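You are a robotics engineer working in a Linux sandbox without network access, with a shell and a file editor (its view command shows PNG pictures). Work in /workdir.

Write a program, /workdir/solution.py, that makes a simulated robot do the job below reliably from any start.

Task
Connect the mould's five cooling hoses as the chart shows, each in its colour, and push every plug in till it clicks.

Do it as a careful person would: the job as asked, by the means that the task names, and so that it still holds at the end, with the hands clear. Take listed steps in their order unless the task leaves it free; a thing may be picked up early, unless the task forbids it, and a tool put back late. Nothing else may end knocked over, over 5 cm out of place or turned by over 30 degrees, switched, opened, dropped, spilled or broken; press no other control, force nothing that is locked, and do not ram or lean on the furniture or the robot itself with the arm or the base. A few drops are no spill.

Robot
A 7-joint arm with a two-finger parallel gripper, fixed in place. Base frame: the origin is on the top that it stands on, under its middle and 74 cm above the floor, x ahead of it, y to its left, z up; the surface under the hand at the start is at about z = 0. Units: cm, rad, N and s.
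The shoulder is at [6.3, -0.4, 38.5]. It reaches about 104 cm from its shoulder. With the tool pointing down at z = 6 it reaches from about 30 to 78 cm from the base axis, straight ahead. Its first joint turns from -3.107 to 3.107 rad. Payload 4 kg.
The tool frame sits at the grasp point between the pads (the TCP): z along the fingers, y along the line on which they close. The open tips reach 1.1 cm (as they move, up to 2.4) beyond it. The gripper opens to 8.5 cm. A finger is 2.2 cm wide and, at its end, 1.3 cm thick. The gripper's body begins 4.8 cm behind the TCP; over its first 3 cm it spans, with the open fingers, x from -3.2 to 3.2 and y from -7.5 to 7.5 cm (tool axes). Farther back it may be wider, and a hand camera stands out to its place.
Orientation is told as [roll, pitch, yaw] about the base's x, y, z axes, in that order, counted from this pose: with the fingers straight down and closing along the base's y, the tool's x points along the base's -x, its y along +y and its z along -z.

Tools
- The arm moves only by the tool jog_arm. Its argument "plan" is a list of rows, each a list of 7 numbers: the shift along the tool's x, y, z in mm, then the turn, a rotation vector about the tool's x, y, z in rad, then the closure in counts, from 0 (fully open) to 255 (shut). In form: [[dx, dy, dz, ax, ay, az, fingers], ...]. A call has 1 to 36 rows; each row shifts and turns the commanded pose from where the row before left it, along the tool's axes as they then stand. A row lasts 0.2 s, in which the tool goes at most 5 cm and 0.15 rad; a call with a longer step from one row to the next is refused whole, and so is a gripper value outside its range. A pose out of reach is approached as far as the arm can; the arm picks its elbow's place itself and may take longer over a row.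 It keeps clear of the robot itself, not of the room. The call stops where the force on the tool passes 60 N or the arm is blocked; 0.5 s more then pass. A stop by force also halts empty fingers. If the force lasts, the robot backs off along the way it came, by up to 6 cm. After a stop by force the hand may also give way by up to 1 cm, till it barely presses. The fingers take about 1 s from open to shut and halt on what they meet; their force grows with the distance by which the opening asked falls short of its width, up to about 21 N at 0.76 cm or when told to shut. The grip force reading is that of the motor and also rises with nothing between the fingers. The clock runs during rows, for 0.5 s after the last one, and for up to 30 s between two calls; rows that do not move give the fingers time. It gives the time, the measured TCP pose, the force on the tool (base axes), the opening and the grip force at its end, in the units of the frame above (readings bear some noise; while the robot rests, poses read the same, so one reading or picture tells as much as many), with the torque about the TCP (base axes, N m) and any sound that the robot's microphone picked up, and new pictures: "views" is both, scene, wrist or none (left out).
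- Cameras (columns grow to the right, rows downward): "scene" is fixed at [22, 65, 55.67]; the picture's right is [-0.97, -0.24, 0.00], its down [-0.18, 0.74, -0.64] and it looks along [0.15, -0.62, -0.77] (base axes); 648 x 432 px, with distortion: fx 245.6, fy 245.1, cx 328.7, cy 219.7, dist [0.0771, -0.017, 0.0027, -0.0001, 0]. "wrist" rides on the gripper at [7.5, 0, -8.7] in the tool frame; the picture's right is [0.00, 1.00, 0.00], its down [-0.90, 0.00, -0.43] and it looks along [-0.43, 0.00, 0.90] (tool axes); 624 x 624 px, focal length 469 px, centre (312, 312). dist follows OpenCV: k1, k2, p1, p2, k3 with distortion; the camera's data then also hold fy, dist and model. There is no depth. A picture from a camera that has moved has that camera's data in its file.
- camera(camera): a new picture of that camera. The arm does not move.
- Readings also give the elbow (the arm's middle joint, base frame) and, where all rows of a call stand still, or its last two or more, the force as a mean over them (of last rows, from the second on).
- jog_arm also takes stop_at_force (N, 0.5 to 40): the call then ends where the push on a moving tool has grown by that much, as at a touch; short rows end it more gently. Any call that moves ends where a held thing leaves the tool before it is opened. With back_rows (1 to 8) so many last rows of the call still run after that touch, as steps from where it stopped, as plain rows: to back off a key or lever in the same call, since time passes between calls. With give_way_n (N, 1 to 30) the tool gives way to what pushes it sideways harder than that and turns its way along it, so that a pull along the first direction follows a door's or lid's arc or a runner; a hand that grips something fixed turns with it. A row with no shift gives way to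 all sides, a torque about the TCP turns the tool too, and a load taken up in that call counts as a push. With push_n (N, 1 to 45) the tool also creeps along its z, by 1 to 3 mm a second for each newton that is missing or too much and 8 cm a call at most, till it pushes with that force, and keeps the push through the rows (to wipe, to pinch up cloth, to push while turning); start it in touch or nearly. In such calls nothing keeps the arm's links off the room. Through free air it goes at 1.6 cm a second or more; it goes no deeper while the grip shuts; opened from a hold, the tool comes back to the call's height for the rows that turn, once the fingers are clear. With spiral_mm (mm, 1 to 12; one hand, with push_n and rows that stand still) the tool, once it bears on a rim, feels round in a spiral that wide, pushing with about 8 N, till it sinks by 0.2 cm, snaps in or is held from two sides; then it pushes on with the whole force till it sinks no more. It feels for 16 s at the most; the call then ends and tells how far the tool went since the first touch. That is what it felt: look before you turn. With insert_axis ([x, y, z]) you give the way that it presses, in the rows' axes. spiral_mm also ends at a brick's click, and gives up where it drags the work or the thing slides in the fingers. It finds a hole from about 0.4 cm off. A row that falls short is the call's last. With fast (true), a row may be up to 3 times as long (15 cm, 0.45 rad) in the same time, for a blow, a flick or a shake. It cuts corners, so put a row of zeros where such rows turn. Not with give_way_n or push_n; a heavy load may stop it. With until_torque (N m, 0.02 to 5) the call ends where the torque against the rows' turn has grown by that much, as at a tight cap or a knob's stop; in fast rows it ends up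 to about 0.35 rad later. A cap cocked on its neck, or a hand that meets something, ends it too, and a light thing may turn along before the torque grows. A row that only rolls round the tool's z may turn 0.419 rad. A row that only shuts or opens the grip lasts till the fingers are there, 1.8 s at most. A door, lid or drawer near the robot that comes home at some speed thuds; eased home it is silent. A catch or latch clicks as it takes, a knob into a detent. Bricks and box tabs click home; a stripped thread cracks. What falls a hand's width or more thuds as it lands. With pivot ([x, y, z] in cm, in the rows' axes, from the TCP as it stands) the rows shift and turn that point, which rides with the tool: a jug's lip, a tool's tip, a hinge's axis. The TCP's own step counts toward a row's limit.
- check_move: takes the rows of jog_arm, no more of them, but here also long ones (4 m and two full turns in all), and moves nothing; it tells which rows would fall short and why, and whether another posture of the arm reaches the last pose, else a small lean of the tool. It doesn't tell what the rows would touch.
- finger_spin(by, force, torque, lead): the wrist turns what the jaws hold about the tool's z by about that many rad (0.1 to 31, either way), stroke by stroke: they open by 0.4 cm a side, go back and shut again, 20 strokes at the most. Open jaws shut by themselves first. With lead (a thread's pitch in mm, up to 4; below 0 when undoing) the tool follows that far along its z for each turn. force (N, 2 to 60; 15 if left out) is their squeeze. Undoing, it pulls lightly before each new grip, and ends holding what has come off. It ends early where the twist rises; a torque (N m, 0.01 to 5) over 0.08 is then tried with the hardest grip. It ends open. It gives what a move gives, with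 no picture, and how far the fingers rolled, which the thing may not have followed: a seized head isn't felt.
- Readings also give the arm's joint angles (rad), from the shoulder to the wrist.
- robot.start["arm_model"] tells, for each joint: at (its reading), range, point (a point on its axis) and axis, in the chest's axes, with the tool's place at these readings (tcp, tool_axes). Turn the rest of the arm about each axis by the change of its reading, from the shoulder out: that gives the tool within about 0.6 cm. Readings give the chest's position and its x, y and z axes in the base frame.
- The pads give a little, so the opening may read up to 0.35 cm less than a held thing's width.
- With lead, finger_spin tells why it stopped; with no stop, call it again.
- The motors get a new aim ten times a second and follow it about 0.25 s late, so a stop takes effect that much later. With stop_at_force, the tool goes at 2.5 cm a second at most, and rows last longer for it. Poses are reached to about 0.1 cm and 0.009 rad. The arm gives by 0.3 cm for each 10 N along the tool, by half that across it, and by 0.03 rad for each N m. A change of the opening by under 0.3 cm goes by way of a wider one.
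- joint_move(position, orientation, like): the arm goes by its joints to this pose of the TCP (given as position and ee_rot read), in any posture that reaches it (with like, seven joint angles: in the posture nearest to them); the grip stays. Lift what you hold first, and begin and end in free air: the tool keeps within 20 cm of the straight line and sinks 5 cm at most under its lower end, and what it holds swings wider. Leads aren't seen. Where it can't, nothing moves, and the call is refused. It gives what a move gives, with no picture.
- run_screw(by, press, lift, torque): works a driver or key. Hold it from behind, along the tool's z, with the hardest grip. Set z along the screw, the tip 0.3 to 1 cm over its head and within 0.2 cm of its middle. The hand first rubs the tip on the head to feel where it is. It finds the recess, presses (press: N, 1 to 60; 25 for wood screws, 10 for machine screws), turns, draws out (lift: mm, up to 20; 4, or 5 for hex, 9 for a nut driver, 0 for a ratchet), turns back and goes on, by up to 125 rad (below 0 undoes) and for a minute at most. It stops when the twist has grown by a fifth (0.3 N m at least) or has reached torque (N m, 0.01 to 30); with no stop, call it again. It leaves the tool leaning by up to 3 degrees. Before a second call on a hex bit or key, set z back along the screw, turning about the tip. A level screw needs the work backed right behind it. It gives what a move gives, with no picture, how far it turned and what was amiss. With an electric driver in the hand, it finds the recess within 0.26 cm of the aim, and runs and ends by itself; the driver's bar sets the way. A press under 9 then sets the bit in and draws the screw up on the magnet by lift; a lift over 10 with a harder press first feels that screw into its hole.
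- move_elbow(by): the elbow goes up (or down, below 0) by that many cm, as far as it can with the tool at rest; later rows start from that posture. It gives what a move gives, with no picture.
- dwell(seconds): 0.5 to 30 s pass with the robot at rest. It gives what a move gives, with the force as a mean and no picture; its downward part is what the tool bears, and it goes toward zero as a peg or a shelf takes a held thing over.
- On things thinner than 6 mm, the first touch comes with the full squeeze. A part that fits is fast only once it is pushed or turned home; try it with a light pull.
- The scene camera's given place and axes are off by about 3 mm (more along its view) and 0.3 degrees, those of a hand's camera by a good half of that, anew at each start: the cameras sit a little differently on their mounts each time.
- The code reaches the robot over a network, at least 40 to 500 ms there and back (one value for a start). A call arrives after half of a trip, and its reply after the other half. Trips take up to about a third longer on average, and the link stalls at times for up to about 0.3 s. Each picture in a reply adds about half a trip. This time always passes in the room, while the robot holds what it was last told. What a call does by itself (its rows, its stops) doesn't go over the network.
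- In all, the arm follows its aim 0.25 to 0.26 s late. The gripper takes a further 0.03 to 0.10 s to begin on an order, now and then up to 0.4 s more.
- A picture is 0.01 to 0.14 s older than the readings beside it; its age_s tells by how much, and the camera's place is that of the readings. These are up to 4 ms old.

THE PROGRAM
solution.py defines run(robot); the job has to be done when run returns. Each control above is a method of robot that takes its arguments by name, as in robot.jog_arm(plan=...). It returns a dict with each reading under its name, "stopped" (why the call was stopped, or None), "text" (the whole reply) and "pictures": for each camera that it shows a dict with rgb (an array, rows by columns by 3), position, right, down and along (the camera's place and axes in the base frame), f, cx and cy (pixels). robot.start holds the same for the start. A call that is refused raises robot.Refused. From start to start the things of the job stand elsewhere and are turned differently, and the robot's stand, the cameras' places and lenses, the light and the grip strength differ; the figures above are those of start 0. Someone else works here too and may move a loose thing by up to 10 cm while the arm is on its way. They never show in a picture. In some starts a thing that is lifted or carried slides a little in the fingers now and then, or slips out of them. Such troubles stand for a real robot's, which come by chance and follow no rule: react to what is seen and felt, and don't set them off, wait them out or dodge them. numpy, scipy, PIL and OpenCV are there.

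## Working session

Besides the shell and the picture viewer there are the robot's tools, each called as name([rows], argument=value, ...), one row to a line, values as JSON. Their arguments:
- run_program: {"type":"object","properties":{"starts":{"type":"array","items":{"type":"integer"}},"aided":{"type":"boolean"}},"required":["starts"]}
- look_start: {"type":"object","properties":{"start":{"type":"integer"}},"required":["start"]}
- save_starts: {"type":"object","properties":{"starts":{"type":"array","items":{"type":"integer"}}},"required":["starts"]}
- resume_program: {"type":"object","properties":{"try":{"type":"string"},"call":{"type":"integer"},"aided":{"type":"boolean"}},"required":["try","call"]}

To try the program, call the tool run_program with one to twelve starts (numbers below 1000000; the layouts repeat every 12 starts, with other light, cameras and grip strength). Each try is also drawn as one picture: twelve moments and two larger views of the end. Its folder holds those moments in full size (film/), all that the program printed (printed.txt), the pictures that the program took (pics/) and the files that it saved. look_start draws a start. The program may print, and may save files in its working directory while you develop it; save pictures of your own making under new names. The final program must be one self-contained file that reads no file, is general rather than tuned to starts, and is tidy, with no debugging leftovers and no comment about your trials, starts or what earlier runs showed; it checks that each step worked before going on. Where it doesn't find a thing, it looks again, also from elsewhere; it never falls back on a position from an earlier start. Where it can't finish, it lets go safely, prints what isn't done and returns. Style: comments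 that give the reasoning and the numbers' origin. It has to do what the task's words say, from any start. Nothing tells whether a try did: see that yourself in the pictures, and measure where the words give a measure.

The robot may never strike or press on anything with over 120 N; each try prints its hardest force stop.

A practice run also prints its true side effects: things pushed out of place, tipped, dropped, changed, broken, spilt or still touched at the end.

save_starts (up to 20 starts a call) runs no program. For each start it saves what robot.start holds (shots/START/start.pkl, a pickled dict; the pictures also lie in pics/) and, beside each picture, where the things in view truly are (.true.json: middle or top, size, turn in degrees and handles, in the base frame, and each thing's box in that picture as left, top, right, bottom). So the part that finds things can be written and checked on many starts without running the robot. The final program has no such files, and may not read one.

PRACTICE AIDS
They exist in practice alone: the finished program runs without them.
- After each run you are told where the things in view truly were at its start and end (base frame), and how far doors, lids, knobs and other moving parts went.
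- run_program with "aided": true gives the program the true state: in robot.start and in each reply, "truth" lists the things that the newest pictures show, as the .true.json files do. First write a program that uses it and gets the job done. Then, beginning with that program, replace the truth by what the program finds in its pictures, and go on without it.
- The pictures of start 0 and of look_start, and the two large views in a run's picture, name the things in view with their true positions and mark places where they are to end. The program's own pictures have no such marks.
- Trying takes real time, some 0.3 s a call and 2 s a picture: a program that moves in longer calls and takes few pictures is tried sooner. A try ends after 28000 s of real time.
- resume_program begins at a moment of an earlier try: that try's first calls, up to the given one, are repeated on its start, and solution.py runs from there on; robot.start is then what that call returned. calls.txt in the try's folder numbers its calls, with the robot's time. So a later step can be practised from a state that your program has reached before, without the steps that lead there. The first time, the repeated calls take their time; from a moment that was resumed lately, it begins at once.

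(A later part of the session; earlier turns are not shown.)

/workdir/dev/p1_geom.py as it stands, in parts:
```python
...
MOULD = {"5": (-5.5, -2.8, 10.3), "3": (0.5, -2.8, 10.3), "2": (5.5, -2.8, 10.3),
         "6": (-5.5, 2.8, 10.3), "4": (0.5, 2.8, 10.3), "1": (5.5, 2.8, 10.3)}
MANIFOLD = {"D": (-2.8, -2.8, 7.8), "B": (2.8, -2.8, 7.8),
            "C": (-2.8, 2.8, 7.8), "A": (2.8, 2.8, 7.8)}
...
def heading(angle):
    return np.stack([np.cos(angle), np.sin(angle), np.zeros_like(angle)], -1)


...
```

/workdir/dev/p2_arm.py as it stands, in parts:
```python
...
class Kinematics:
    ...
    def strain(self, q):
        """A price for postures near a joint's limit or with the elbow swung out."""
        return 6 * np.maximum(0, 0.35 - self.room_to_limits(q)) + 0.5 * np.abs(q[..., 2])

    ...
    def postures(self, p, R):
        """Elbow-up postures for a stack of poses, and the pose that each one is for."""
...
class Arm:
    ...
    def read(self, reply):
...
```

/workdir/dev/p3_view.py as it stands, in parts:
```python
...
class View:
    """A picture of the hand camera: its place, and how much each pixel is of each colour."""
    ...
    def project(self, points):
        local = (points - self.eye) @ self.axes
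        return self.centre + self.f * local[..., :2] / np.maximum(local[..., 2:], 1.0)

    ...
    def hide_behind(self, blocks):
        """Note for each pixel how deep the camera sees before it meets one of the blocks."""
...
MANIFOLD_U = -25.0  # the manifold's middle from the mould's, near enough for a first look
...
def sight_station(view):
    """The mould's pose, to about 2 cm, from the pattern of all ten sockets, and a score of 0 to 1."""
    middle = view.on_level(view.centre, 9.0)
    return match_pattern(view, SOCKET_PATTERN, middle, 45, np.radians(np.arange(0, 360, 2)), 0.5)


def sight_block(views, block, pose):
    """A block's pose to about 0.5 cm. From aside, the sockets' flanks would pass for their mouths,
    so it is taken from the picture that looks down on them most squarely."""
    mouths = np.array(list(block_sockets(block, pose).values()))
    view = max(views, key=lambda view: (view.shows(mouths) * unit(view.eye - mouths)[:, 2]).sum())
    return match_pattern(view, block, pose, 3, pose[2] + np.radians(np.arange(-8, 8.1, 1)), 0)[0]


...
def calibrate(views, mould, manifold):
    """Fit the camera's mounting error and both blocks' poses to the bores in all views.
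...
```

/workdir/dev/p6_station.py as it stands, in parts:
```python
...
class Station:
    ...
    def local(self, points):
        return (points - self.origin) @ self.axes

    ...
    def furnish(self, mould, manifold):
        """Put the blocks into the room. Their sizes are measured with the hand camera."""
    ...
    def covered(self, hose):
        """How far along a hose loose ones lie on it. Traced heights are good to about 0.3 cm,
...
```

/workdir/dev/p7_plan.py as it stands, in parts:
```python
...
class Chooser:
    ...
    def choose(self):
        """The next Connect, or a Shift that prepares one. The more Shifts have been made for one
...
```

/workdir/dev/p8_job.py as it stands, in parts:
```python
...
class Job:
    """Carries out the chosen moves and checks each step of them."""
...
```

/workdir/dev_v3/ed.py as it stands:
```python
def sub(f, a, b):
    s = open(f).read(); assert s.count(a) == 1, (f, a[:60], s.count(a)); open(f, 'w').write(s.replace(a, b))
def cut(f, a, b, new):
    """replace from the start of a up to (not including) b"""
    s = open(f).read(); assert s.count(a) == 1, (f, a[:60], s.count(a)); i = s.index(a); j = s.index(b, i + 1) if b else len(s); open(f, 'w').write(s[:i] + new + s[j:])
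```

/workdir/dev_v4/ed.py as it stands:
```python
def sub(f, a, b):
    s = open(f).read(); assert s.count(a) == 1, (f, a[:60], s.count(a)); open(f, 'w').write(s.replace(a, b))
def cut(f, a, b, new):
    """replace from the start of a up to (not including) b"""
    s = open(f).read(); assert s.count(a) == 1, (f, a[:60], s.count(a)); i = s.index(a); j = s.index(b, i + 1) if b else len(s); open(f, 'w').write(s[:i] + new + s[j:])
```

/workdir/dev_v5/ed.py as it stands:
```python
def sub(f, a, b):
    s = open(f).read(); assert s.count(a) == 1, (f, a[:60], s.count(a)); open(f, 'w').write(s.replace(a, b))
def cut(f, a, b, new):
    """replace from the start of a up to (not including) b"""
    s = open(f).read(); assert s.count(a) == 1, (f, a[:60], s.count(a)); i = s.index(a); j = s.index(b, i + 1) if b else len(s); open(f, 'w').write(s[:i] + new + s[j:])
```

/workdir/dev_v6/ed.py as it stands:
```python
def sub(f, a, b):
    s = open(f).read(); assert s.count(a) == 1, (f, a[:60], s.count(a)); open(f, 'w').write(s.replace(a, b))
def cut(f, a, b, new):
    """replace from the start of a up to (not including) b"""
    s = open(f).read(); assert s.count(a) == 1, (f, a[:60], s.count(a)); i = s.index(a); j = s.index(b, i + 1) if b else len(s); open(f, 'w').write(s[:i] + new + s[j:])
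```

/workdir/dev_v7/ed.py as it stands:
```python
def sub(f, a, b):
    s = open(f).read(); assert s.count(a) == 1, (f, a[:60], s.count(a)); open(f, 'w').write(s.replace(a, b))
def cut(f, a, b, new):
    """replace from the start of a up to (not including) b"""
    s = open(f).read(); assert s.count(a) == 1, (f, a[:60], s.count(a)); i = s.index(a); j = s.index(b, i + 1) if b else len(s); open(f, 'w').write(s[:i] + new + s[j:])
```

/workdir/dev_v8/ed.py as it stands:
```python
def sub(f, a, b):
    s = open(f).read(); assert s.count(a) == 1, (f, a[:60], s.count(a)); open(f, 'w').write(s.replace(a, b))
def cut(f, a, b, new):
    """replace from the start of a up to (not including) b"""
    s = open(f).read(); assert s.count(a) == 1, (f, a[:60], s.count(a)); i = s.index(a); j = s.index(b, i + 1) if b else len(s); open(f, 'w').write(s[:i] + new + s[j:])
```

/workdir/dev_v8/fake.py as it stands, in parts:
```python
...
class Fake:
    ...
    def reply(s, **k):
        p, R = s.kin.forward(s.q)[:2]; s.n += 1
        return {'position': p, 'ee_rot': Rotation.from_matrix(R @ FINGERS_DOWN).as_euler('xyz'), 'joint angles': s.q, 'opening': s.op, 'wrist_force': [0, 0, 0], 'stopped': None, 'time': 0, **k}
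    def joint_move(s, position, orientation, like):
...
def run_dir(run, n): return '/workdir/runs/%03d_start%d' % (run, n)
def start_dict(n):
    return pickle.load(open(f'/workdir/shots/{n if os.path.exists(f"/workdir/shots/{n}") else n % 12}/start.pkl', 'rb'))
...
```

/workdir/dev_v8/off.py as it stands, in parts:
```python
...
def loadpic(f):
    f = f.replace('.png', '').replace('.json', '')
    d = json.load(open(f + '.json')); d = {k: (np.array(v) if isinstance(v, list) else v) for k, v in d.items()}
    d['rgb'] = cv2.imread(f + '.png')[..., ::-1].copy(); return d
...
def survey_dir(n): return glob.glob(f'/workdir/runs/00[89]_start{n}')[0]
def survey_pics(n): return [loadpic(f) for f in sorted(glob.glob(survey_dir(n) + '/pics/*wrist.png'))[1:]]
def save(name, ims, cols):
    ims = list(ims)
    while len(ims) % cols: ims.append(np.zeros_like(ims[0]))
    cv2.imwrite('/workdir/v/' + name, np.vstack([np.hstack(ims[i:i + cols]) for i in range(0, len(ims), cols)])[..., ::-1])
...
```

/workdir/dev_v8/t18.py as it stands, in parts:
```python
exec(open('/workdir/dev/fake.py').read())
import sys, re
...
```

run_program(starts=[84,85,86,87,88,89,90,91,92,93,94,95], aided=false)

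```text
start 84: the program ran to its end; ended at 1611 s after 695 calls; force stops 0; side effects: hs blue hose0 a on the floor; hs blue hose0 b on the floor; picture: runs/039_start84/film.png
truly, at the start (base frame, cm): blue hose middle [38.4, 35.4, 0.8]; hose plug middle [61.6, 36.7, 0.8], turned 137.0 degrees; hose plug middle [16.4, 28.3, 1.5], turned -86.0 degrees; red hose middle [34.2, 33.9, 0.5]; hose plug middle [61.7, 32.8, 0.8], turned 160.0 degrees; hose plug middle [6.9, 36.7, 0.8], turned 174.0 degrees; blue hose middle [31.4, 28.6, 0.5]; hose plug middle [54.9, 28.8, 0.8], turned 7.0 degrees; hose plug middle [7.9, 28.9, 0.8], turned -7.0 degrees; black hose middle [36.4, 19.0, 0.5]; hose plug middle [51.9, 18.6, 0.8], turned 5.0 degrees; hose plug middle [20.9, 20.1, 0.8], turned -5.0 degrees; red hose middle [40.8, 21.1, 0.5]; hose plug middle [68.2, 17.8, 0.8], turned 143.0 degrees; hose plug middle [13.5, 24.3, 0.8], turned 180.0 degrees
truly, at the end (base frame, cm): blue hose middle [17.3, 48.8, -73.4]; hose plug middle [-4.2, 39.8, -73.2], turned 30.0 degrees; hose plug middle [40.2, 53.7, -73.2], turned 4.0 degrees; red hose middle [32.8, 7.8, 24.1]; hose plug middle [44.5, 8.2, 11.6], turned -150.0 degrees; hose plug middle [22.2, 8.2, 9.1], turned -135.0 degrees; blue hose middle [38.8, 7.6, 21.7]; hose plug middle [50.5, 8.2, 11.6], turned 28.0 degrees; hose plug middle [27.8, 8.2, 9.1], turned 46.0 degrees; black hose middle [52.7, 14.3, 20.1]; hose plug middle [50.5, 13.9, 11.6], turned 148.0 degrees; hose plug middle [55.5, 13.8, 11.6], turned -43.0 degrees; red hose middle [38.4, 10.8, 22.3]; hose plug middle [55.5, 8.2, 11.6], turned -91.0 degrees; hose plug middle [22.2, 13.8, 9.1], turned 35.0 degrees
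Looking again: the plug isn't locked in socket C.
Looking again: the next hose isn't to be seen.
Looking again: the next hose isn't to be seen.
Giving up: the next hose isn't to be seen.
Not done: the blue hose from A to 6.

start 85: the program ran to its end; ended at 1157 s after 534 calls; force stops 0; side effects: none; picture: runs/039_start85/film.png
truly, at the start (base frame, cm): blue hose middle [23.8, 63.5, 0.5]; hose plug middle [42.3, 77.8, 0.8], turned -151.0 degrees; hose plug middle [5.2, 49.3, 0.8], turned -151.0 degrees; red hose middle [15.7, 47.2, 1.0]; hose plug middle [25.4, 72.5, 1.0], turned -101.0 degrees; hose plug middle [0.8, 24.4, 0.8], turned 46.0 degrees; blue hose middle [19.8, 58.1, 0.8]; hose plug middle [32.3, 78.0, 0.8], turned 38.0 degrees; hose plug middle [6.1, 39.2, 0.8], turned 47.0 degrees; black hose middle [26.1, 48.1, 0.5]; hose plug middle [36.1, 60.0, 0.8], turned 113.0 degrees; hose plug middle [15.9, 36.4, 0.8], turned 47.0 degrees; red hose middle [21.1, 48.5, 0.7]; hose plug middle [41.6, 66.7, 0.8], turned 47.0 degrees; hose plug middle [-0.9, 32.0, 0.8], turned 39.0 degrees; hose chart middle [63.1, 45.4, 13.3], turned -122.0 degrees
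truly, at the end (base frame, cm): blue hose middle [32.7, 36.0, 21.7]; hose plug middle [40.5, 45.1, 11.6], turned -45.0 degrees; hose plug middle [24.4, 29.0, 9.1], turned 72.0 degrees; red hose middle [30.2, 38.2, 22.3]; hose plug middle [44.1, 48.6, 11.6], turned -56.0 degrees; hose plug middle [16.5, 29.0, 9.1], turned 91.0 degrees; blue hose middle [26.4, 38.4, 22.4]; hose plug middle [32.3, 44.8, 11.6], turned 11.0 degrees; hose plug middle [20.5, 33.0, 9.1], turned 150.0 degrees; black hose middle [38.5, 51.1, 20.1]; hose plug middle [36.5, 49.1, 11.6], turned -35.0 degrees; hose plug middle [40.1, 52.5, 11.6], turned -179.0 degrees; red hose middle [28.1, 32.6, 24.0]; hose plug middle [36.2, 40.8, 11.6], turned 93.0 degrees; hose plug middle [20.5, 25.0, 9.1], turned 151.0 degrees

start 86: the program ran to its end; ended at 1193 s after 513 calls; force stops 0; side effects: none; picture: runs/039_start86/film.png
truly, at the start (base frame, cm): blue hose middle [52.5, 45.8, 0.5]; hose plug middle [76.0, 46.8, 0.8], turned 178.0 degrees; hose plug middle [29.0, 45.2, 0.8], turned -167.0 degrees; red hose middle [56.5, 37.5, 0.5]; hose plug middle [83.6, 32.7, 0.8], turned 67.0 degrees; hose plug middle [29.3, 40.2, 0.8], turned 21.0 degrees; blue hose middle [45.4, 34.9, 0.7]; hose plug middle [68.5, 38.9, 0.8], turned -175.0 degrees; hose plug middle [22.3, 31.1, 0.8], turned -14.0 degrees; black hose middle [47.2, 29.4, 0.5]; hose plug middle [62.7, 29.3, 0.8], turned 0.0 degrees; hose plug middle [31.7, 29.4, 0.8], turned 1.0 degrees; red hose middle [55.9, 32.5, 0.7]; hose plug middle [83.3, 30.8, 0.8], turned 80.0 degrees; hose plug middle [28.7, 36.1, 0.8], turned 169.0 degrees
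truly, at the end (base frame, cm): blue hose middle [48.9, 17.7, 21.8]; hose plug middle [60.5, 18.2, 11.6], turned -30.0 degrees; hose plug middle [37.8, 18.2, 9.1], turned 120.0 degrees; red hose middle [48.4, 20.6, 22.4]; hose plug middle [65.5, 18.3, 11.6], turned -135.0 degrees; hose plug middle [32.2, 23.8, 9.1], turned -135.0 degrees; blue hose middle [45.7, 23.8, 22.4]; hose plug middle [54.5, 23.8, 11.6], turned 30.0 degrees; hose plug middle [37.8, 23.9, 9.2], turned 106.0 degrees; black hose middle [63.2, 23.9, 20.1]; hose plug middle [60.5, 23.9, 11.6], turned -86.0 degrees; hose plug middle [65.5, 23.8, 11.6], turned 136.0 degrees; red hose middle [43.7, 19.4, 23.9]; hose plug middle [32.2, 18.2, 9.1], turned -30.0 degrees; hose plug middle [54.5, 18.2, 11.6], turned 120.0 degrees

start 87: the program ran to its end; ended at 1165 s after 535 calls; force stops 0; side effects: none; picture: runs/039_start87/film.png
truly, at the start (base frame, cm): blue hose middle [28.1, 44.4, 0.5]; hose plug middle [44.6, 61.1, 0.8], turned -139.0 degrees; hose plug middle [11.3, 27.9, 0.8], turned -124.0 degrees; red hose middle [39.0, 48.6, 0.5]; hose plug middle [59.1, 67.5, 0.8], turned -151.0 degrees; hose plug middle [18.6, 30.2, 0.8], turned -135.0 degrees; blue hose middle [38.0, 29.4, 0.5]; hose plug middle [55.4, 45.2, 0.8], turned 58.0 degrees; hose plug middle [20.3, 13.9, 0.8], turned -87.0 degrees; black hose middle [46.3, 38.2, 1.0]; hose plug middle [54.8, 51.1, 0.8], turned 50.0 degrees; hose plug middle [36.4, 26.3, 0.9], turned -132.0 degrees; red hose middle [45.4, 43.7, 0.5]; hose plug middle [63.8, 64.1, 0.8], turned 123.0 degrees; hose plug middle [26.4, 23.8, 0.8], turned 61.0 degrees
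truly, at the end (base frame, cm): blue hose middle [49.7, 25.9, 21.8]; hose plug middle [58.2, 34.4, 11.6], turned -61.0 degrees; hose plug middle [42.1, 18.4, 9.1], turned 25.0 degrees; red hose middle [45.2, 23.2, 24.0]; hose plug middle [38.2, 14.4, 9.1], turned 76.0 degrees; hose plug middle [54.0, 30.2, 11.7], turned -178.0 degrees; blue hose middle [44.2, 27.5, 22.3]; hose plug middle [50.0, 34.2, 11.6], turned 9.0 degrees; hose plug middle [38.2, 22.3, 9.1], turned 150.0 degrees; black hose middle [56.2, 40.5, 20.1]; hose plug middle [54.2, 38.4, 11.6], turned -20.0 degrees; hose plug middle [57.8, 41.9, 11.6], turned -179.0 degrees; red hose middle [48.0, 27.4, 22.3]; hose plug middle [61.7, 38.0, 11.6], turned -45.0 degrees; hose plug middle [34.2, 18.4, 9.1], turned 80.0 degrees

start 88: the program ran to its end; ended at 1078 s after 453 calls; force stops 0; side effects: none; picture: runs/039_start88/film.png
truly, at the start (base frame, cm): blue hose middle [19.0, 61.3, 0.5]; hose plug middle [35.5, 78.1, 0.8], turned -139.0 degrees; hose plug middle [2.3, 44.8, 0.8], turned -124.0 degrees; red hose middle [16.8, 53.9, 0.5]; hose plug middle [36.1, 73.5, 0.8], turned -146.0 degrees; hose plug middle [-2.8, 34.6, 0.8], turned -133.0 degrees; blue hose middle [29.4, 55.4, 0.8]; hose plug middle [48.2, 69.3, 0.8], turned 42.0 degrees; hose plug middle [9.8, 42.5, 0.8], turned 39.0 degrees; black hose middle [30.0, 52.9, 0.5]; hose plug middle [38.7, 65.7, 0.8], turned 61.0 degrees; hose plug middle [20.1, 40.9, 0.8], turned 46.0 degrees; red hose middle [26.9, 54.0, 0.5]; hose plug middle [45.1, 74.6, 0.8], turned 55.0 degrees; hose plug middle [8.5, 33.7, 0.8], turned 34.0 degrees
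truly, at the end (base frame, cm): blue hose middle [35.8, 40.3, 21.8]; hose plug middle [44.1, 48.6, 11.6], turned 12.0 degrees; hose plug middle [28.0, 32.6, 9.1], turned 136.0 degrees; red hose middle [32.4, 35.7, 24.0]; hose plug middle [39.8, 44.3, 11.6], turned 15.0 degrees; hose plug middle [24.1, 28.6, 9.1], turned 166.0 degrees; blue hose middle [29.6, 42.0, 22.4]; hose plug middle [35.9, 48.3, 11.6], turned -31.0 degrees; hose plug middle [24.0, 36.5, 9.1], turned 156.0 degrees; black hose middle [41.7, 53.9, 20.1]; hose plug middle [43.7, 56.1, 11.6], turned -1.0 degrees; hose plug middle [40.0, 52.6, 11.6], turned 37.0 degrees; red hose middle [33.4, 42.2, 22.2]; hose plug middle [47.6, 52.1, 11.6], turned -31.0 degrees; hose plug middle [20.1, 32.6, 9.1], turned 0.0 degrees

start 89: the program ran to its end; ended at 1304 s after 545 calls; force stops 0; side effects: none; picture: runs/039_start89/film.png
truly, at the start (base frame, cm): blue hose middle [26.7, 48.5, 0.5]; hose plug middle [43.1, 65.3, 0.8], turned -139.0 degrees; hose plug middle [10.0, 32.0, 0.8], turned -124.0 degrees; red hose middle [34.9, 39.4, 1.0]; hose plug middle [49.5, 62.7, 0.8], turned 52.0 degrees; hose plug middle [18.7, 17.4, 0.8], turned 48.0 degrees; blue hose middle [40.5, 42.3, 0.7]; hose plug middle [59.3, 56.1, 0.8], turned 87.0 degrees; hose plug middle [19.3, 32.6, 0.8], turned 18.0 degrees; black hose middle [41.0, 39.2, 1.0]; hose plug middle [51.1, 51.0, 0.8], turned 142.0 degrees; hose plug middle [30.8, 27.6, 0.8], turned -44.0 degrees; red hose middle [37.4, 41.2, 0.5]; hose plug middle [56.3, 61.0, 0.8], turned 87.0 degrees; hose plug middle [16.1, 23.9, 0.8], turned 28.0 degrees
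truly, at the end (base frame, cm): blue hose middle [43.0, 25.6, 21.8]; hose plug middle [51.1, 34.4, 11.6], turned -60.0 degrees; hose plug middle [35.1, 18.4, 9.1], turned 106.0 degrees; red hose middle [40.9, 27.3, 22.3]; hose plug middle [54.7, 38.0, 11.6], turned -60.0 degrees; hose plug middle [27.2, 18.4, 9.1], turned 77.0 degrees; blue hose middle [36.7, 27.8, 22.5]; hose plug middle [42.9, 34.2, 11.6], turned -117.0 degrees; hose plug middle [31.1, 22.3, 9.1], turned -104.0 degrees; black hose middle [48.5, 40.4, 20.1]; hose plug middle [47.1, 38.4, 11.6], turned -132.0 degrees; hose plug middle [50.8, 41.9, 11.6], turned -58.0 degrees; red hose middle [38.1, 23.5, 23.9]; hose plug middle [31.1, 14.5, 9.1], turned 14.0 degrees; hose plug middle [46.9, 30.2, 11.6], turned 171.0 degrees

start 90: the program ran to its end; ended at 1526 s after 645 calls; force stops 0; side effects: none; picture: runs/039_start90/film.png
truly, at the start (base frame, cm): blue hose middle [13.8, 48.6, 0.5]; hose plug middle [29.7, 65.9, 0.8], turned -137.0 degrees; hose plug middle [-2.4, 31.5, 0.8], turned -121.0 degrees; red hose middle [12.8, 43.4, 0.5]; hose plug middle [31.9, 63.2, 0.8], turned -150.0 degrees; hose plug middle [-6.7, 24.0, 0.8], turned -132.0 degrees; blue hose middle [17.0, 42.4, 0.5]; hose plug middle [33.5, 59.2, 0.8], turned 62.0 degrees; hose plug middle [0.2, 25.9, 0.8], turned -117.0 degrees; black hose middle [22.4, 41.2, 1.0]; hose plug middle [34.7, 50.4, 0.8], turned 37.0 degrees; hose plug middle [8.4, 34.7, 1.4], turned 137.0 degrees; red hose middle [24.8, 44.4, 0.5]; hose plug middle [42.5, 65.4, 0.8], turned -163.0 degrees; hose plug middle [7.0, 23.4, 0.8], turned -116.0 degrees
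truly, at the end (base frame, cm): blue hose middle [32.7, 30.7, 21.6]; hose plug middle [40.6, 38.0, 11.8], turned -56.0 degrees; hose plug middle [24.5, 22.0, 9.1], turned 50.0 degrees; red hose middle [26.6, 27.5, 23.7]; hose plug middle [36.3, 33.7, 11.6], turned -64.0 degrees; hose plug middle [20.5, 18.0, 9.1], turned -50.0 degrees; blue hose middle [26.0, 31.5, 22.5]; hose plug middle [32.3, 37.7, 11.6], turned -50.0 degrees; hose plug middle [20.5, 25.9, 9.1], turned -90.0 degrees; black hose middle [37.9, 44.1, 20.1]; hose plug middle [36.5, 42.0, 11.7], turned -133.0 degrees; hose plug middle [40.1, 45.4, 11.6], turned -60.0 degrees; red hose middle [30.0, 31.7, 22.4]; hose plug middle [44.1, 41.5, 11.6], turned 179.0 degrees; hose plug middle [16.6, 21.9, 9.1], turned 171.0 degrees
Looking again: no plug can be reached.
Looking again: a hose lies on the hand.

start 91: the program ran to its end; ended at 1374 s after 552 calls; force stops 0; side effects: none; picture: runs/039_start91/film.png
truly, at the start (base frame, cm): blue hose middle [23.3, 64.5, 0.5]; hose plug middle [40.4, 80.6, 0.8], turned -142.0 degrees; hose plug middle [5.9, 48.7, 0.8], turned -122.0 degrees; red hose middle [18.7, 47.5, 0.9]; hose plug middle [41.6, 61.4, 1.1], turned 170.0 degrees; hose plug middle [0.0, 27.7, 0.8], turned -42.0 degrees; blue hose middle [20.5, 51.3, 0.8]; hose plug middle [37.6, 67.2, 0.8], turned 64.0 degrees; hose plug middle [1.5, 37.7, 0.8], turned 61.0 degrees; black hose middle [26.5, 47.5, 0.5]; hose plug middle [37.0, 58.8, 0.8], turned -89.0 degrees; hose plug middle [15.7, 36.3, 0.8], turned 46.0 degrees; red hose middle [23.8, 47.9, 0.5]; hose plug middle [41.3, 69.2, 0.8], turned 93.0 degrees; hose plug middle [6.0, 26.9, 0.8], turned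 11.0 degrees
truly, at the end (base frame, cm): blue hose middle [36.3, 39.9, 21.8]; hose plug middle [44.0, 48.6, 11.6], turned 0.0 degrees; hose plug middle [28.0, 32.5, 9.1], turned 166.0 degrees; red hose middle [34.0, 41.5, 22.3]; hose plug middle [47.6, 52.1, 11.6], turned -95.0 degrees; hose plug middle [20.1, 32.5, 9.1], turned -90.0 degrees; blue hose middle [29.6, 42.0, 22.3]; hose plug middle [35.8, 48.3, 11.6], turned 84.0 degrees; hose plug middle [24.0, 36.5, 9.1], turned 136.0 degrees; black hose middle [42.1, 54.6, 20.1]; hose plug middle [40.1, 52.6, 11.6], turned -35.0 degrees; hose plug middle [43.7, 56.0, 11.6], turned -179.0 degrees; red hose middle [31.8, 35.7, 24.1]; hose plug middle [39.8, 44.3, 11.6], turned -105.0 degrees; hose plug middle [24.0, 28.6, 9.1], turned -69.0 degrees

start 92: the program ran to its end; ended at 1092 s after 501 calls; force stops 0; side effects: none; picture: runs/039_start92/film.png
truly, at the start (base frame, cm): blue hose middle [53.8, -23.5, 0.5]; hose plug middle [69.5, -40.8, 0.8], turned 123.0 degrees; hose plug middle [39.9, -4.7, 0.8], turned 125.0 degrees; red hose middle [42.0, -13.3, 0.7]; hose plug middle [64.9, -27.7, 0.8], turned 157.0 degrees; hose plug middle [23.5, 6.6, 0.8], turned -157.0 degrees; blue hose middle [36.6, -13.9, 0.5]; hose plug middle [54.4, -29.4, 0.8], turned 134.0 degrees; hose plug middle [19.1, 1.8, 0.8], turned 151.0 degrees; black hose middle [36.9, -22.7, 0.9]; hose plug middle [46.1, -35.2, 0.8], turned -59.0 degrees; hose plug middle [26.9, -10.9, 0.9], turned 133.0 degrees; red hose middle [36.7, -21.1, 0.5]; hose plug middle [57.4, -38.8, 0.8], turned 119.0 degrees; hose plug middle [14.6, -4.9, 0.8], turned 173.0 degrees; hose chart middle [36.5, -63.2, 13.3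], turned 124.0 degrees
truly, at the end (base frame, cm): blue hose middle [29.3, -32.3, 21.8]; hose plug middle [38.0, -40.5, 11.6], turned -165.0 degrees; hose plug middle [21.9, -24.5, 9.1], turned 43.0 degrees; red hose middle [24.9, -28.0, 24.0]; hose plug middle [33.8, -36.3, 11.6], turned -164.0 degrees; hose plug middle [18.0, -20.5, 9.1], turned -30.0 degrees; blue hose middle [31.4, -26.2, 22.4]; hose plug middle [37.7, -32.3, 11.6], turned -81.0 degrees; hose plug middle [25.9, -20.5, 9.1], turned 45.0 degrees; black hose middle [44.1, -38.3, 20.1]; hose plug middle [42.0, -36.5, 11.6], turned -169.0 degrees; hose plug middle [45.5, -40.1, 11.6], turned 150.0 degrees; red hose middle [31.6, -30.0, 22.2]; hose plug middle [41.6, -44.0, 11.6], turned -15.0 degrees; hose plug middle [21.9, -16.5, 9.1], turned -14.0 degrees

start 93: the program ran to its end; ended at 1719 s after 770 calls; force stops 0; side effects: none; picture: runs/039_start93/film.png
truly, at the start (base frame, cm): blue hose middle [61.3, -32.3, 0.5]; hose plug middle [79.1, -47.7, 0.8], turned 134.0 degrees; hose plug middle [43.8, -16.6, 0.8], turned 151.0 degrees; red hose middle [46.8, -21.4, 0.5]; hose plug middle [65.6, -41.4, 0.8], turned 118.0 degrees; hose plug middle [28.4, -1.0, 0.8], turned 136.0 degrees; blue hose middle [41.9, -30.3, 0.5]; hose plug middle [61.5, -43.2, 0.8], turned 142.0 degrees; hose plug middle [22.4, -17.1, 0.8], turned 159.0 degrees; black hose middle [48.2, -43.7, 0.5]; hose plug middle [39.1, -31.1, 0.8], turned -59.0 degrees; red hose middle [48.6, -30.6, 0.5]; hose plug middle [69.6, -48.4, 0.8], turned 125.0 degrees; hose plug middle [28.0, -12.4, 0.8], turned 142.0 degrees; hose chart middle [31.5, -72.8, 13.3], turned 138.0 degrees
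truly, at the end (base frame, cm): blue hose middle [35.9, -36.5, 22.3]; hose plug middle [29.4, -31.1, 9.1], turned -124.0 degrees; hose plug middle [41.2, -42.9, 11.6], turned 76.0 degrees; red hose middle [35.0, -40.5, 22.3]; hose plug middle [45.0, -54.6, 11.6], turned -134.0 degrees; hose plug middle [25.5, -27.1, 9.1], turned -15.0 degrees; blue hose middle [32.9, -43.4, 21.7]; hose plug middle [41.5, -51.1, 11.6], turned -29.0 degrees; hose plug middle [25.5, -35.0, 9.1], turned 60.0 degrees; black hose middle [53.1, -52.2, 9.7]; hose plug middle [58.3, -55.6, 0.9], turned -133.0 degrees; hose plug middle [48.9, -50.7, 11.7], turned 97.0 degrees; red hose middle [28.9, -39.0, 24.0]; hose plug middle [37.3, -46.9, 11.6], turned -15.0 degrees; hose plug middle [21.5, -31.1, 9.1], turned 44.0 degrees; hose chart middle [31.5, -72.8, 13.3], turned 138.0 degrees
Looking again: the hose is caught.
Looking again: no plug can be reached.
Looking again: no plug can be reached.
Looking again: the hose is caught.
Looking again: the arm stopped: stopped in row 4: the arm was blocked.
Looking again: the hose is caught.
Looking again: a black hose is trapped.
Looking again: a black hose is trapped.
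Giving up: a black hose is trapped.
Not done: the black hose from 4 to 1.

start 94: the program ran to its end; ended at 996 s after 448 calls; force stops 0; side effects: none; picture: runs/039_start94/film.png
truly, at the start (base frame, cm): blue hose middle [61.9, 25.0, 0.5]; hose plug middle [85.4, 25.2, 0.8], turned 176.0 degrees; hose plug middle [38.4, 25.2, 0.8], turned -169.0 degrees; red hose middle [43.7, 22.2, 0.5]; hose plug middle [71.2, 21.9, 0.8], turned 166.0 degrees; hose plug middle [16.2, 23.1, 0.8], turned -179.0 degrees; blue hose middle [47.0, 18.0, 0.5]; hose plug middle [70.5, 18.2, 0.8], turned 176.0 degrees; hose plug middle [23.5, 18.2, 0.8], turned -170.0 degrees; black hose middle [59.5, 13.1, 0.5]; hose plug middle [74.9, 14.7, 0.8], turned 9.0 degrees; hose plug middle [44.0, 12.4, 0.8], turned -2.0 degrees; red hose middle [49.5, 11.2, 0.5]; hose plug middle [76.9, 12.8, 0.8], turned 166.0 degrees; hose plug middle [22.0, 11.1, 0.8], turned 176.0 degrees
truly, at the end (base frame, cm): blue hose middle [45.8, 3.5, 22.4]; hose plug middle [54.5, 3.8, 11.6], turned -35.0 degrees; hose plug middle [37.8, 3.8, 9.1], turned 105.0 degrees; red hose middle [43.0, -2.0, 24.0]; hose plug middle [54.5, -1.8, 11.6], turned 31.0 degrees; hose plug middle [32.2, -1.8, 9.1], turned 91.0 degrees; blue hose middle [48.5, -2.1, 21.8]; hose plug middle [60.5, -1.8, 11.6], turned -105.0 degrees; hose plug middle [37.8, -1.8, 9.1], turned 64.0 degrees; black hose middle [63.4, 4.0, 20.1]; hose plug middle [60.5, 3.8, 11.6], turned -22.0 degrees; hose plug middle [65.5, 3.8, 11.6], turned 120.0 degrees; red hose middle [48.8, 0.6, 22.3]; hose plug middle [65.5, -1.8, 11.6], turned -31.0 degrees; hose plug middle [32.2, 3.8, 9.1], turned 102.0 degrees

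start 95: the program ran to its end; ended at 1142 s after 510 calls; force stops 0; side effects: none; picture: runs/039_start95/film.png
truly, at the start (base frame, cm): blue hose middle [56.6, -10.0, 0.5]; hose plug middle [33.0, -10.0, 0.8], turned -4.0 degrees; hose plug middle [80.1, -10.4, 0.8], turned 10.0 degrees; red hose middle [52.4, 3.2, 0.5]; hose plug middle [24.9, 3.4, 0.8], turned -25.0 degrees; hose plug middle [79.8, 3.8, 0.8], turned -3.0 degrees; blue hose middle [46.1, 7.3, 5.9]; hose plug middle [60.5, -7.6, 0.9], turned 57.0 degrees; black hose middle [53.4, 6.4, 0.5]; hose plug middle [37.9, 7.1, 0.8], turned 179.0 degrees; hose plug middle [68.9, 5.5, 0.8], turned 176.0 degrees; red hose middle [45.3, -1.2, 0.5]; hose plug middle [18.6, -6.8, 0.8], turned 2.0 degrees; hose plug middle [72.6, 0.2, 0.8], turned 4.0 degrees
truly, at the end (base frame, cm): blue hose middle [56.1, 17.4, 21.7]; hose plug middle [44.5, 16.8, 11.6], turned 172.0 degrees; hose plug middle [67.2, 16.8, 9.1], turned -76.0 degrees; red hose middle [62.5, 16.7, 24.0]; hose plug middle [50.5, 16.8, 11.6], turned 74.0 degrees; hose plug middle [72.8, 16.7, 9.1], turned -144.0 degrees; blue hose middle [59.3, 10.8, 22.4]; hose plug middle [50.5, 11.2, 11.6], turned -105.0 degrees; hose plug middle [67.2, 11.2, 9.1], turned 14.0 degrees; black hose middle [41.8, 11.1, 20.2]; hose plug middle [39.5, 11.2, 11.6], turned 48.0 degrees; hose plug middle [44.5, 11.2, 11.6], turned 45.0 degrees; red hose middle [56.2, 14.1, 22.3]; hose plug middle [39.5, 16.7, 11.6], turned 149.0 degrees; hose plug middle [72.8, 11.2, 9.1], turned -89.0 degrees
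```

```bash
cd /workdir; cat dev/mont.py | head -20; python3 - <<'E'
import re
L=[l.split() for l in open('/workdir/runs/039_start84/calls.txt')]
print(' '.join((f"{l[0]}@{float(l[1]):.0f}" if l[3]=='camera' else l[3][0] if l[3]!='jog_arm' else '.') for l in L[:420]))
E
```

```text
import sys,cv2,numpy as np
out=sys.argv[1]; cols=int(sys.argv[2]); size=int(sys.argv[3]); ims=[]
for f in sys.argv[4:]:
    im=cv2.imread(f); h,w=im.shape[:2]; im=cv2.resize(im,(size,int(size*h/w)),interpolation=cv2.INTER_AREA)
    cv2.putText(im,f.split('/')[-1][:14],(4,16),0,0.5,(0,255,255),1); ims.append(im)
H=max(i.shape[0] for i in ims); ims=[np.pad(i,((0,H-i.shape[0]),(0,0),(0,0))) for i in ims]
while len(ims)%cols: ims.append(np.zeros_like(ims[0]))
cv2.imwrite(out,np.vstack([np.hstack(ims[i:i+cols]) for i in range(0,len(ims),cols)]))
. j j j 5@9 j 7@13 j 9@16 j j 12@21 j j 15@26 j j j 19@34 j 21@40 j j j j j 27@52 j 29@56 . j j j j j j . . . . . . j . j . j . j . j . j . j . j . . . . . . j . 66@183 j j 69@187 j j j 73@197 j j j j 78@206 . j j j 83@233 j 85@235 . . . . . j j j j 95@257 . . . . . . . . . . . j . 109@292 j j 112@297 j j 115@302 j j j 119@310 . j j j 124@325 j j 127@329 . . . . . j j j 136@348 . . . . . . . . . . . j . 150@383 j j 153@387 j j j 157@397 j j j j 162@405 . j j j . . . . . . j . j . j . j . j . j . j . j . . . . . . j j . 197@530 j j 200@534 j j j 204@544 j j j j 209@552 j j j j 214@567 j j j 218@574 j j j 222@582 . j j j j j j j 231@608 j 233@611 . . . . . j j j j 243@632 . . . . . . . . . . . j j . 258@666 j j j 262@676 j j 265@681 j j j 269@689 j 271@697 j j j 275@703 j j 278@710 . j j j j j 285@729 j j 288@733 . . . . j j j j 297@752 . . . . . . . . . . . j . 311@786 j j 314@790 j j j 318@800 j j j j 323@809 j j j j 328@823 j j j 332@830 j j j 336@838 .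 j j 340@848 j j j 344@853 . . . . . j j j j 354@872 . . . . . . . . . . . j j j . 370@910 j j 373@914 j j j 377@924 j j 380@930 j j j j 385@943 j j j 389@950 j j j 393@958 . j j j 398@971 j 400@974 . . . . . j j j j 410@994 . . . . . . j j j j
```

View /workdir/runs/039_start84/film.png

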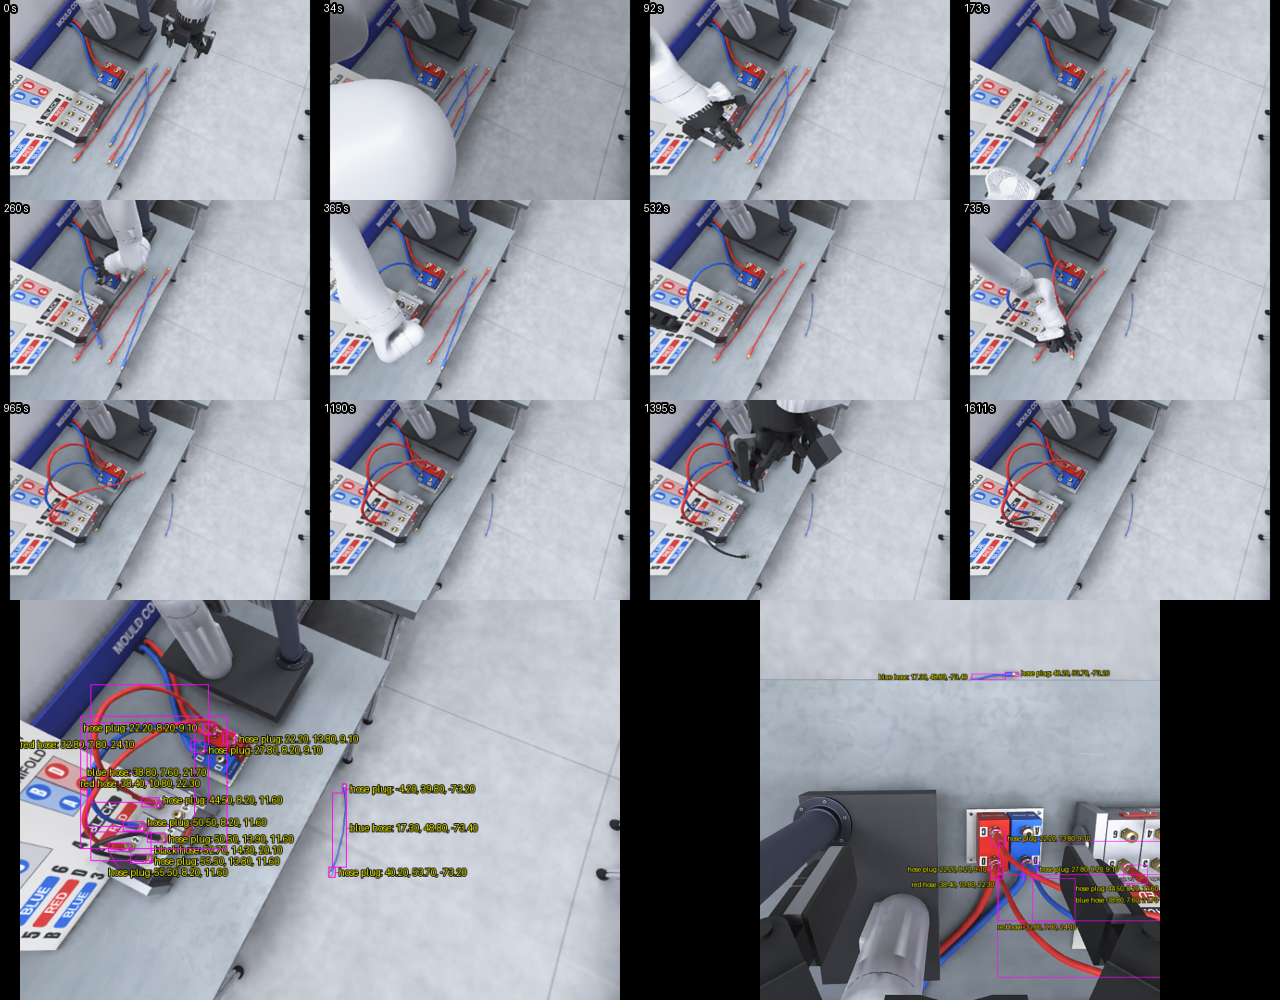

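```bash
cd /workdir/dev; cat > rp.py <<'E'
# rp.py run start first_ids survey_ids home : rebuild a survey and the choice from a try's pictures (no log needed)
exec(open('/workdir/dev/fake.py').read())
import sys
def rebuild(run, n, ids, home, first=None):
    d = run_dir(run, n); s = dict(start_dict(n))
    files = sorted(glob.glob(d + '/pics/*wrist.png'), key=lambda f: int(os.path.basename(f).split('_')[0]))
    num = {int(os.path.basename(f).split('_')[0]): f for f in files}
    rb = Fake(s, s['joint angles']); job = Job(rb); st = job.station
    V = lambda i: View(loadpic(num[i]), st.mount, 8.5)
    early = first or list(num)[1:8]
    pose = max((sight_station(V(i)) for i in [0] + early[:3]), key=lambda x: x[1])[0]
    man = (*(pose[:2] + MANIFOLD_U * heading(pose[2])[:2]), pose[2]); st.furnish(pose, man)
    views = [V(i) for i in early]
    for v in views: v.hide_behind(st.blocks.boxes)
    error, *poses, sockets, fitting = calibrate(views, sight_block(views, MOULD, pose), sight_block(views, MANIFOLD, man))
    st.mount.error, st.sockets = error, sockets; st.furnish(*poses)
    st.read(views, []); st.home = set(home); views = [V(i) for i in ids]
    st.read(views, [])
    pic = loadpic(num[ids[-1]]); ax = np.column_stack([pic['right'], pic['down'], pic['along']]); R = Rotation.from_matrix(ax @ st.mount.axes.T).as_matrix()
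    q = st.arm.kin.postures((pic['position'] - R @ st.mount.place)[None], R[None])[0]
    if len(q): rb.q = q[st.arm.kin.strain(q).argmin()]; job.arm.read(rb.reply())
    return job, views
def overlay(job, views, name='a.png', size=480, cols=4):
    ims = []
    for v in views:
        im = (np.clip(v.rgb, 0, 1) * 255).astype(np.uint8).copy()
        for i, h in enumerate(job.station.hoses):
            col = [(0, 255, 0), (255, 255, 0), (255, 0, 255), (0, 255, 255), (255, 255, 255)][i % 5]
            cv2.polylines(im, [np.int32(v.project(h.line) * 8)], False, col, 1, cv2.LINE_AA, 3)
        ims.append(cv2.resize(im, (size, size), interpolation=cv2.INTER_AREA))
    save(name, ims, cols)
DEBUG['t'] = 0
if len(sys.argv) > 3:
    job, views = rebuild(int(sys.argv[1]), int(sys.argv[2]), [int(x) for x in sys.argv[3].split(',')], sys.argv[4] if len(sys.argv) > 4 else '')
    overlay(job, views); st = job.station
    print('edge', st.edge, [(h.colour, np.round(st.covered(h), 0)) for h in st.hoses])
    move = job.chooser.choose(); print(type(move).__name__, move.hose.colour, st.local(move.hold.p))
E
OMP_NUM_THREADS=1 python3 rp.py 39 84 150,153,157,162 B3 | cut -c1-220
```

```text
calibrate 43 43 rms 0.19 err [ 0.07 -0.03 -0.24] [ 3.04 -1.47  3.83] dz -0.02
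survey 1 7 views t 0 cpu 9
    red 0.14 [-36  13   1] 0.87 [18  7  1] 0.91 top 1
    red 0.16 [-43  26   1] 0.85 [12 22  1] 0.91 top 1
    blue 0.17 [-42  18   1] 0.89 [ 5 18  1] 0.85 top 1
    blue 0.17 [12 26  1] 0.87 [-34  17   1] 0.77 top 2
    black 0.22 [-29   9   1] 0.76 [2 8 1] 0.67 top 1Traceback (most recent call last):
  File "/workdir/dev/rp.py", line 34, in <module>
    job, views = rebuild(int(sys.argv[1]), int(sys.argv[2]), [int(x) for x in sys.argv[3].split(',')], sys.argv[4] if len(sys.argv) > 4 else '')
                 ~~~~~~~^^^^^^^^^^^^^^^^^^^^^^^^^^^^^^^^^^^^^^^^^^^^^^^^^^^^^^^^^^^^^^^^^^^^^^^^^^^^^^^^^^^^^^^^^^^^^^^^^^^^^^^^^^^^^^^^^^^^^^^^
  File "/workdir/dev/rp.py", line 17, in rebuild
    st.read(views, []); st.home = set(home); views = [V(i) for i in ids]
                                                      ~^^^
  File "/workdir/dev/rp.py", line 9, in <lambda>
    V = lambda i: View(loadpic(num[i]), st.mount, 8.5)
                               ~~~^^^
KeyError: 150
```

View /workdir/v/a.png

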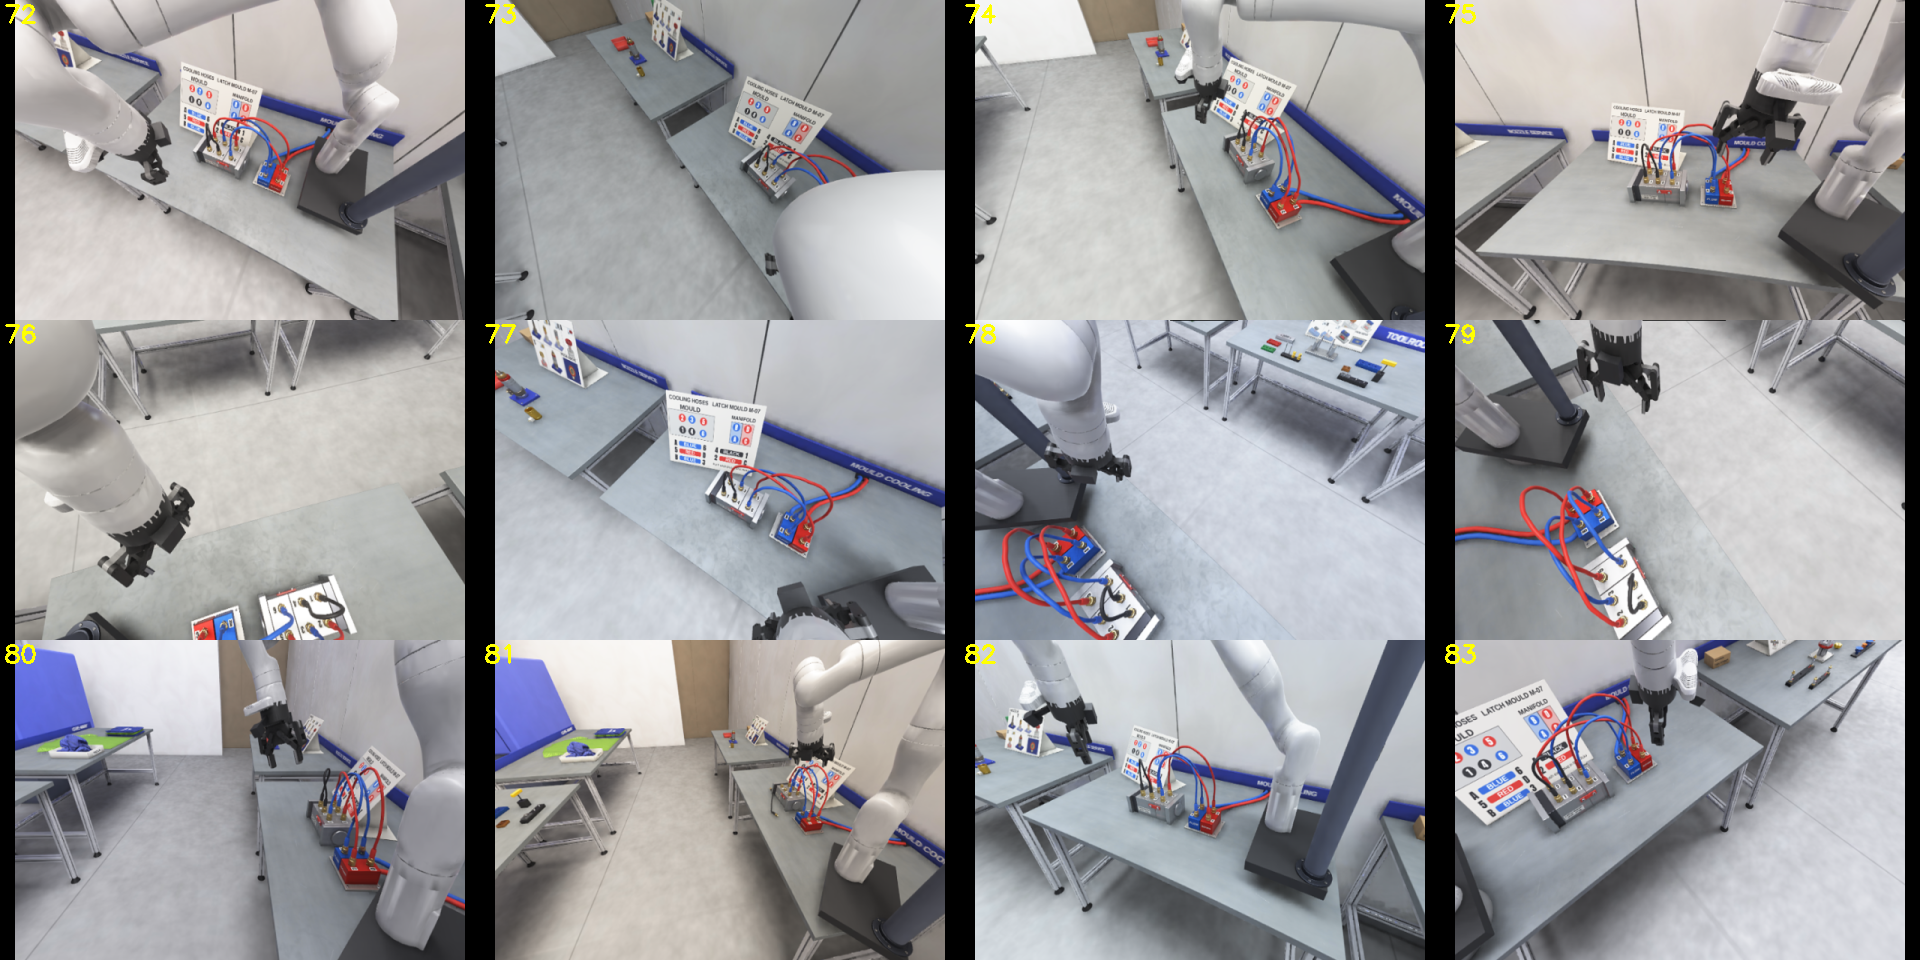

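```bash
cd /workdir/dev; ls ../runs/039_start84/pics/*wrist.png | xargs -n1 basename | cut -d_ -f1 | sort -n | head -45 | tr '\n' ' '; grep camera ../runs/039_start84/calls.txt | cut -d' ' -f1 | head -44 | tr '\n' ' '
python3 - <<'E'
from ed import *
sub('rp.py', "num = {int(os.path.basename(f).split('_')[0]): f for f in files}", "num = dict(zip([0] + [int(l.split()[0]) for l in open(d + '/calls.txt') if 'camera' in l], files))")
E
OMP_NUM_THREADS=1 python3 rp.py 39 84 150,153,157,162 B3 | cut -c1-220
```

```text
000 006 009 011 015 019 025 028 036 039 087 090 095 100 107 109 120 137 140 143 148 153 157 167 182 186 190 195 234 238 242 247 253 257 261 271 273 284 300 304 307 311 314 318 321 5 7 9 12 15 19 21 27 29 66 69 73 78 83 85 95 109 112 115 119 124 127 136 150 153 157 162 197 200 204 209 214 218 222 231 233 243 258 262 265 269 271 275 278 calibrate 43 43 rms 0.19 err [ 0.07 -0.03 -0.24] [ 3.04 -1.47  3.83] dz -0.02
survey 1 7 views t 0 cpu 11
    red 0.14 [-36  13   1] 0.87 [18  7  1] 0.91 top 1
    red 0.16 [-43  26   1] 0.85 [12 22  1] 0.91 top 1
    blue 0.17 [-42  18   1] 0.89 [ 5 18  1] 0.85 top 1
    blue 0.17 [12 26  1] 0.87 [-34  17   1] 0.77 top 2
    black 0.22 [-29   9   1] 0.76 [2 8 1] 0.67 top 1
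survey 2 4 views t 0 cpu 15
    red 0.36 shown 0.97 [12 22  1] 0.94 [-43  26   1] 0.00 top 1
    red 0.17 [18  7  1] 0.84 [-36  13   1] 0.79 top 1
    blue 0.24 B 3 top 27
    blue 0.15 [12 28  1] 0.90 [-35  21   1] 0.84 top 1
    black 0.22 [-29   9   1] 0.77 [2 8 1] 0.71 top 1
edge 28.006615151891793 [('red', array([34., 34., 34., 35., 35., 35.])), ('red', array([], dtype=float64)), ('blue', array([], dtype=float64)), ('blue', array([], dtype=float64)), ('black', array([], dtype=float64))]
  prove red 0 5 least 7.0 risk 1.4 total 7.1
  shift red price 0.3 0.6 turn 2 rise 5 [ 4.35 22.45  2.72] -> [ 2.45 20.    3.09] haul 5 [-39.5   0.   47.5] extra 0.0 tilt 0.00
Shift red [ 4.35 22.45  2.72]
```

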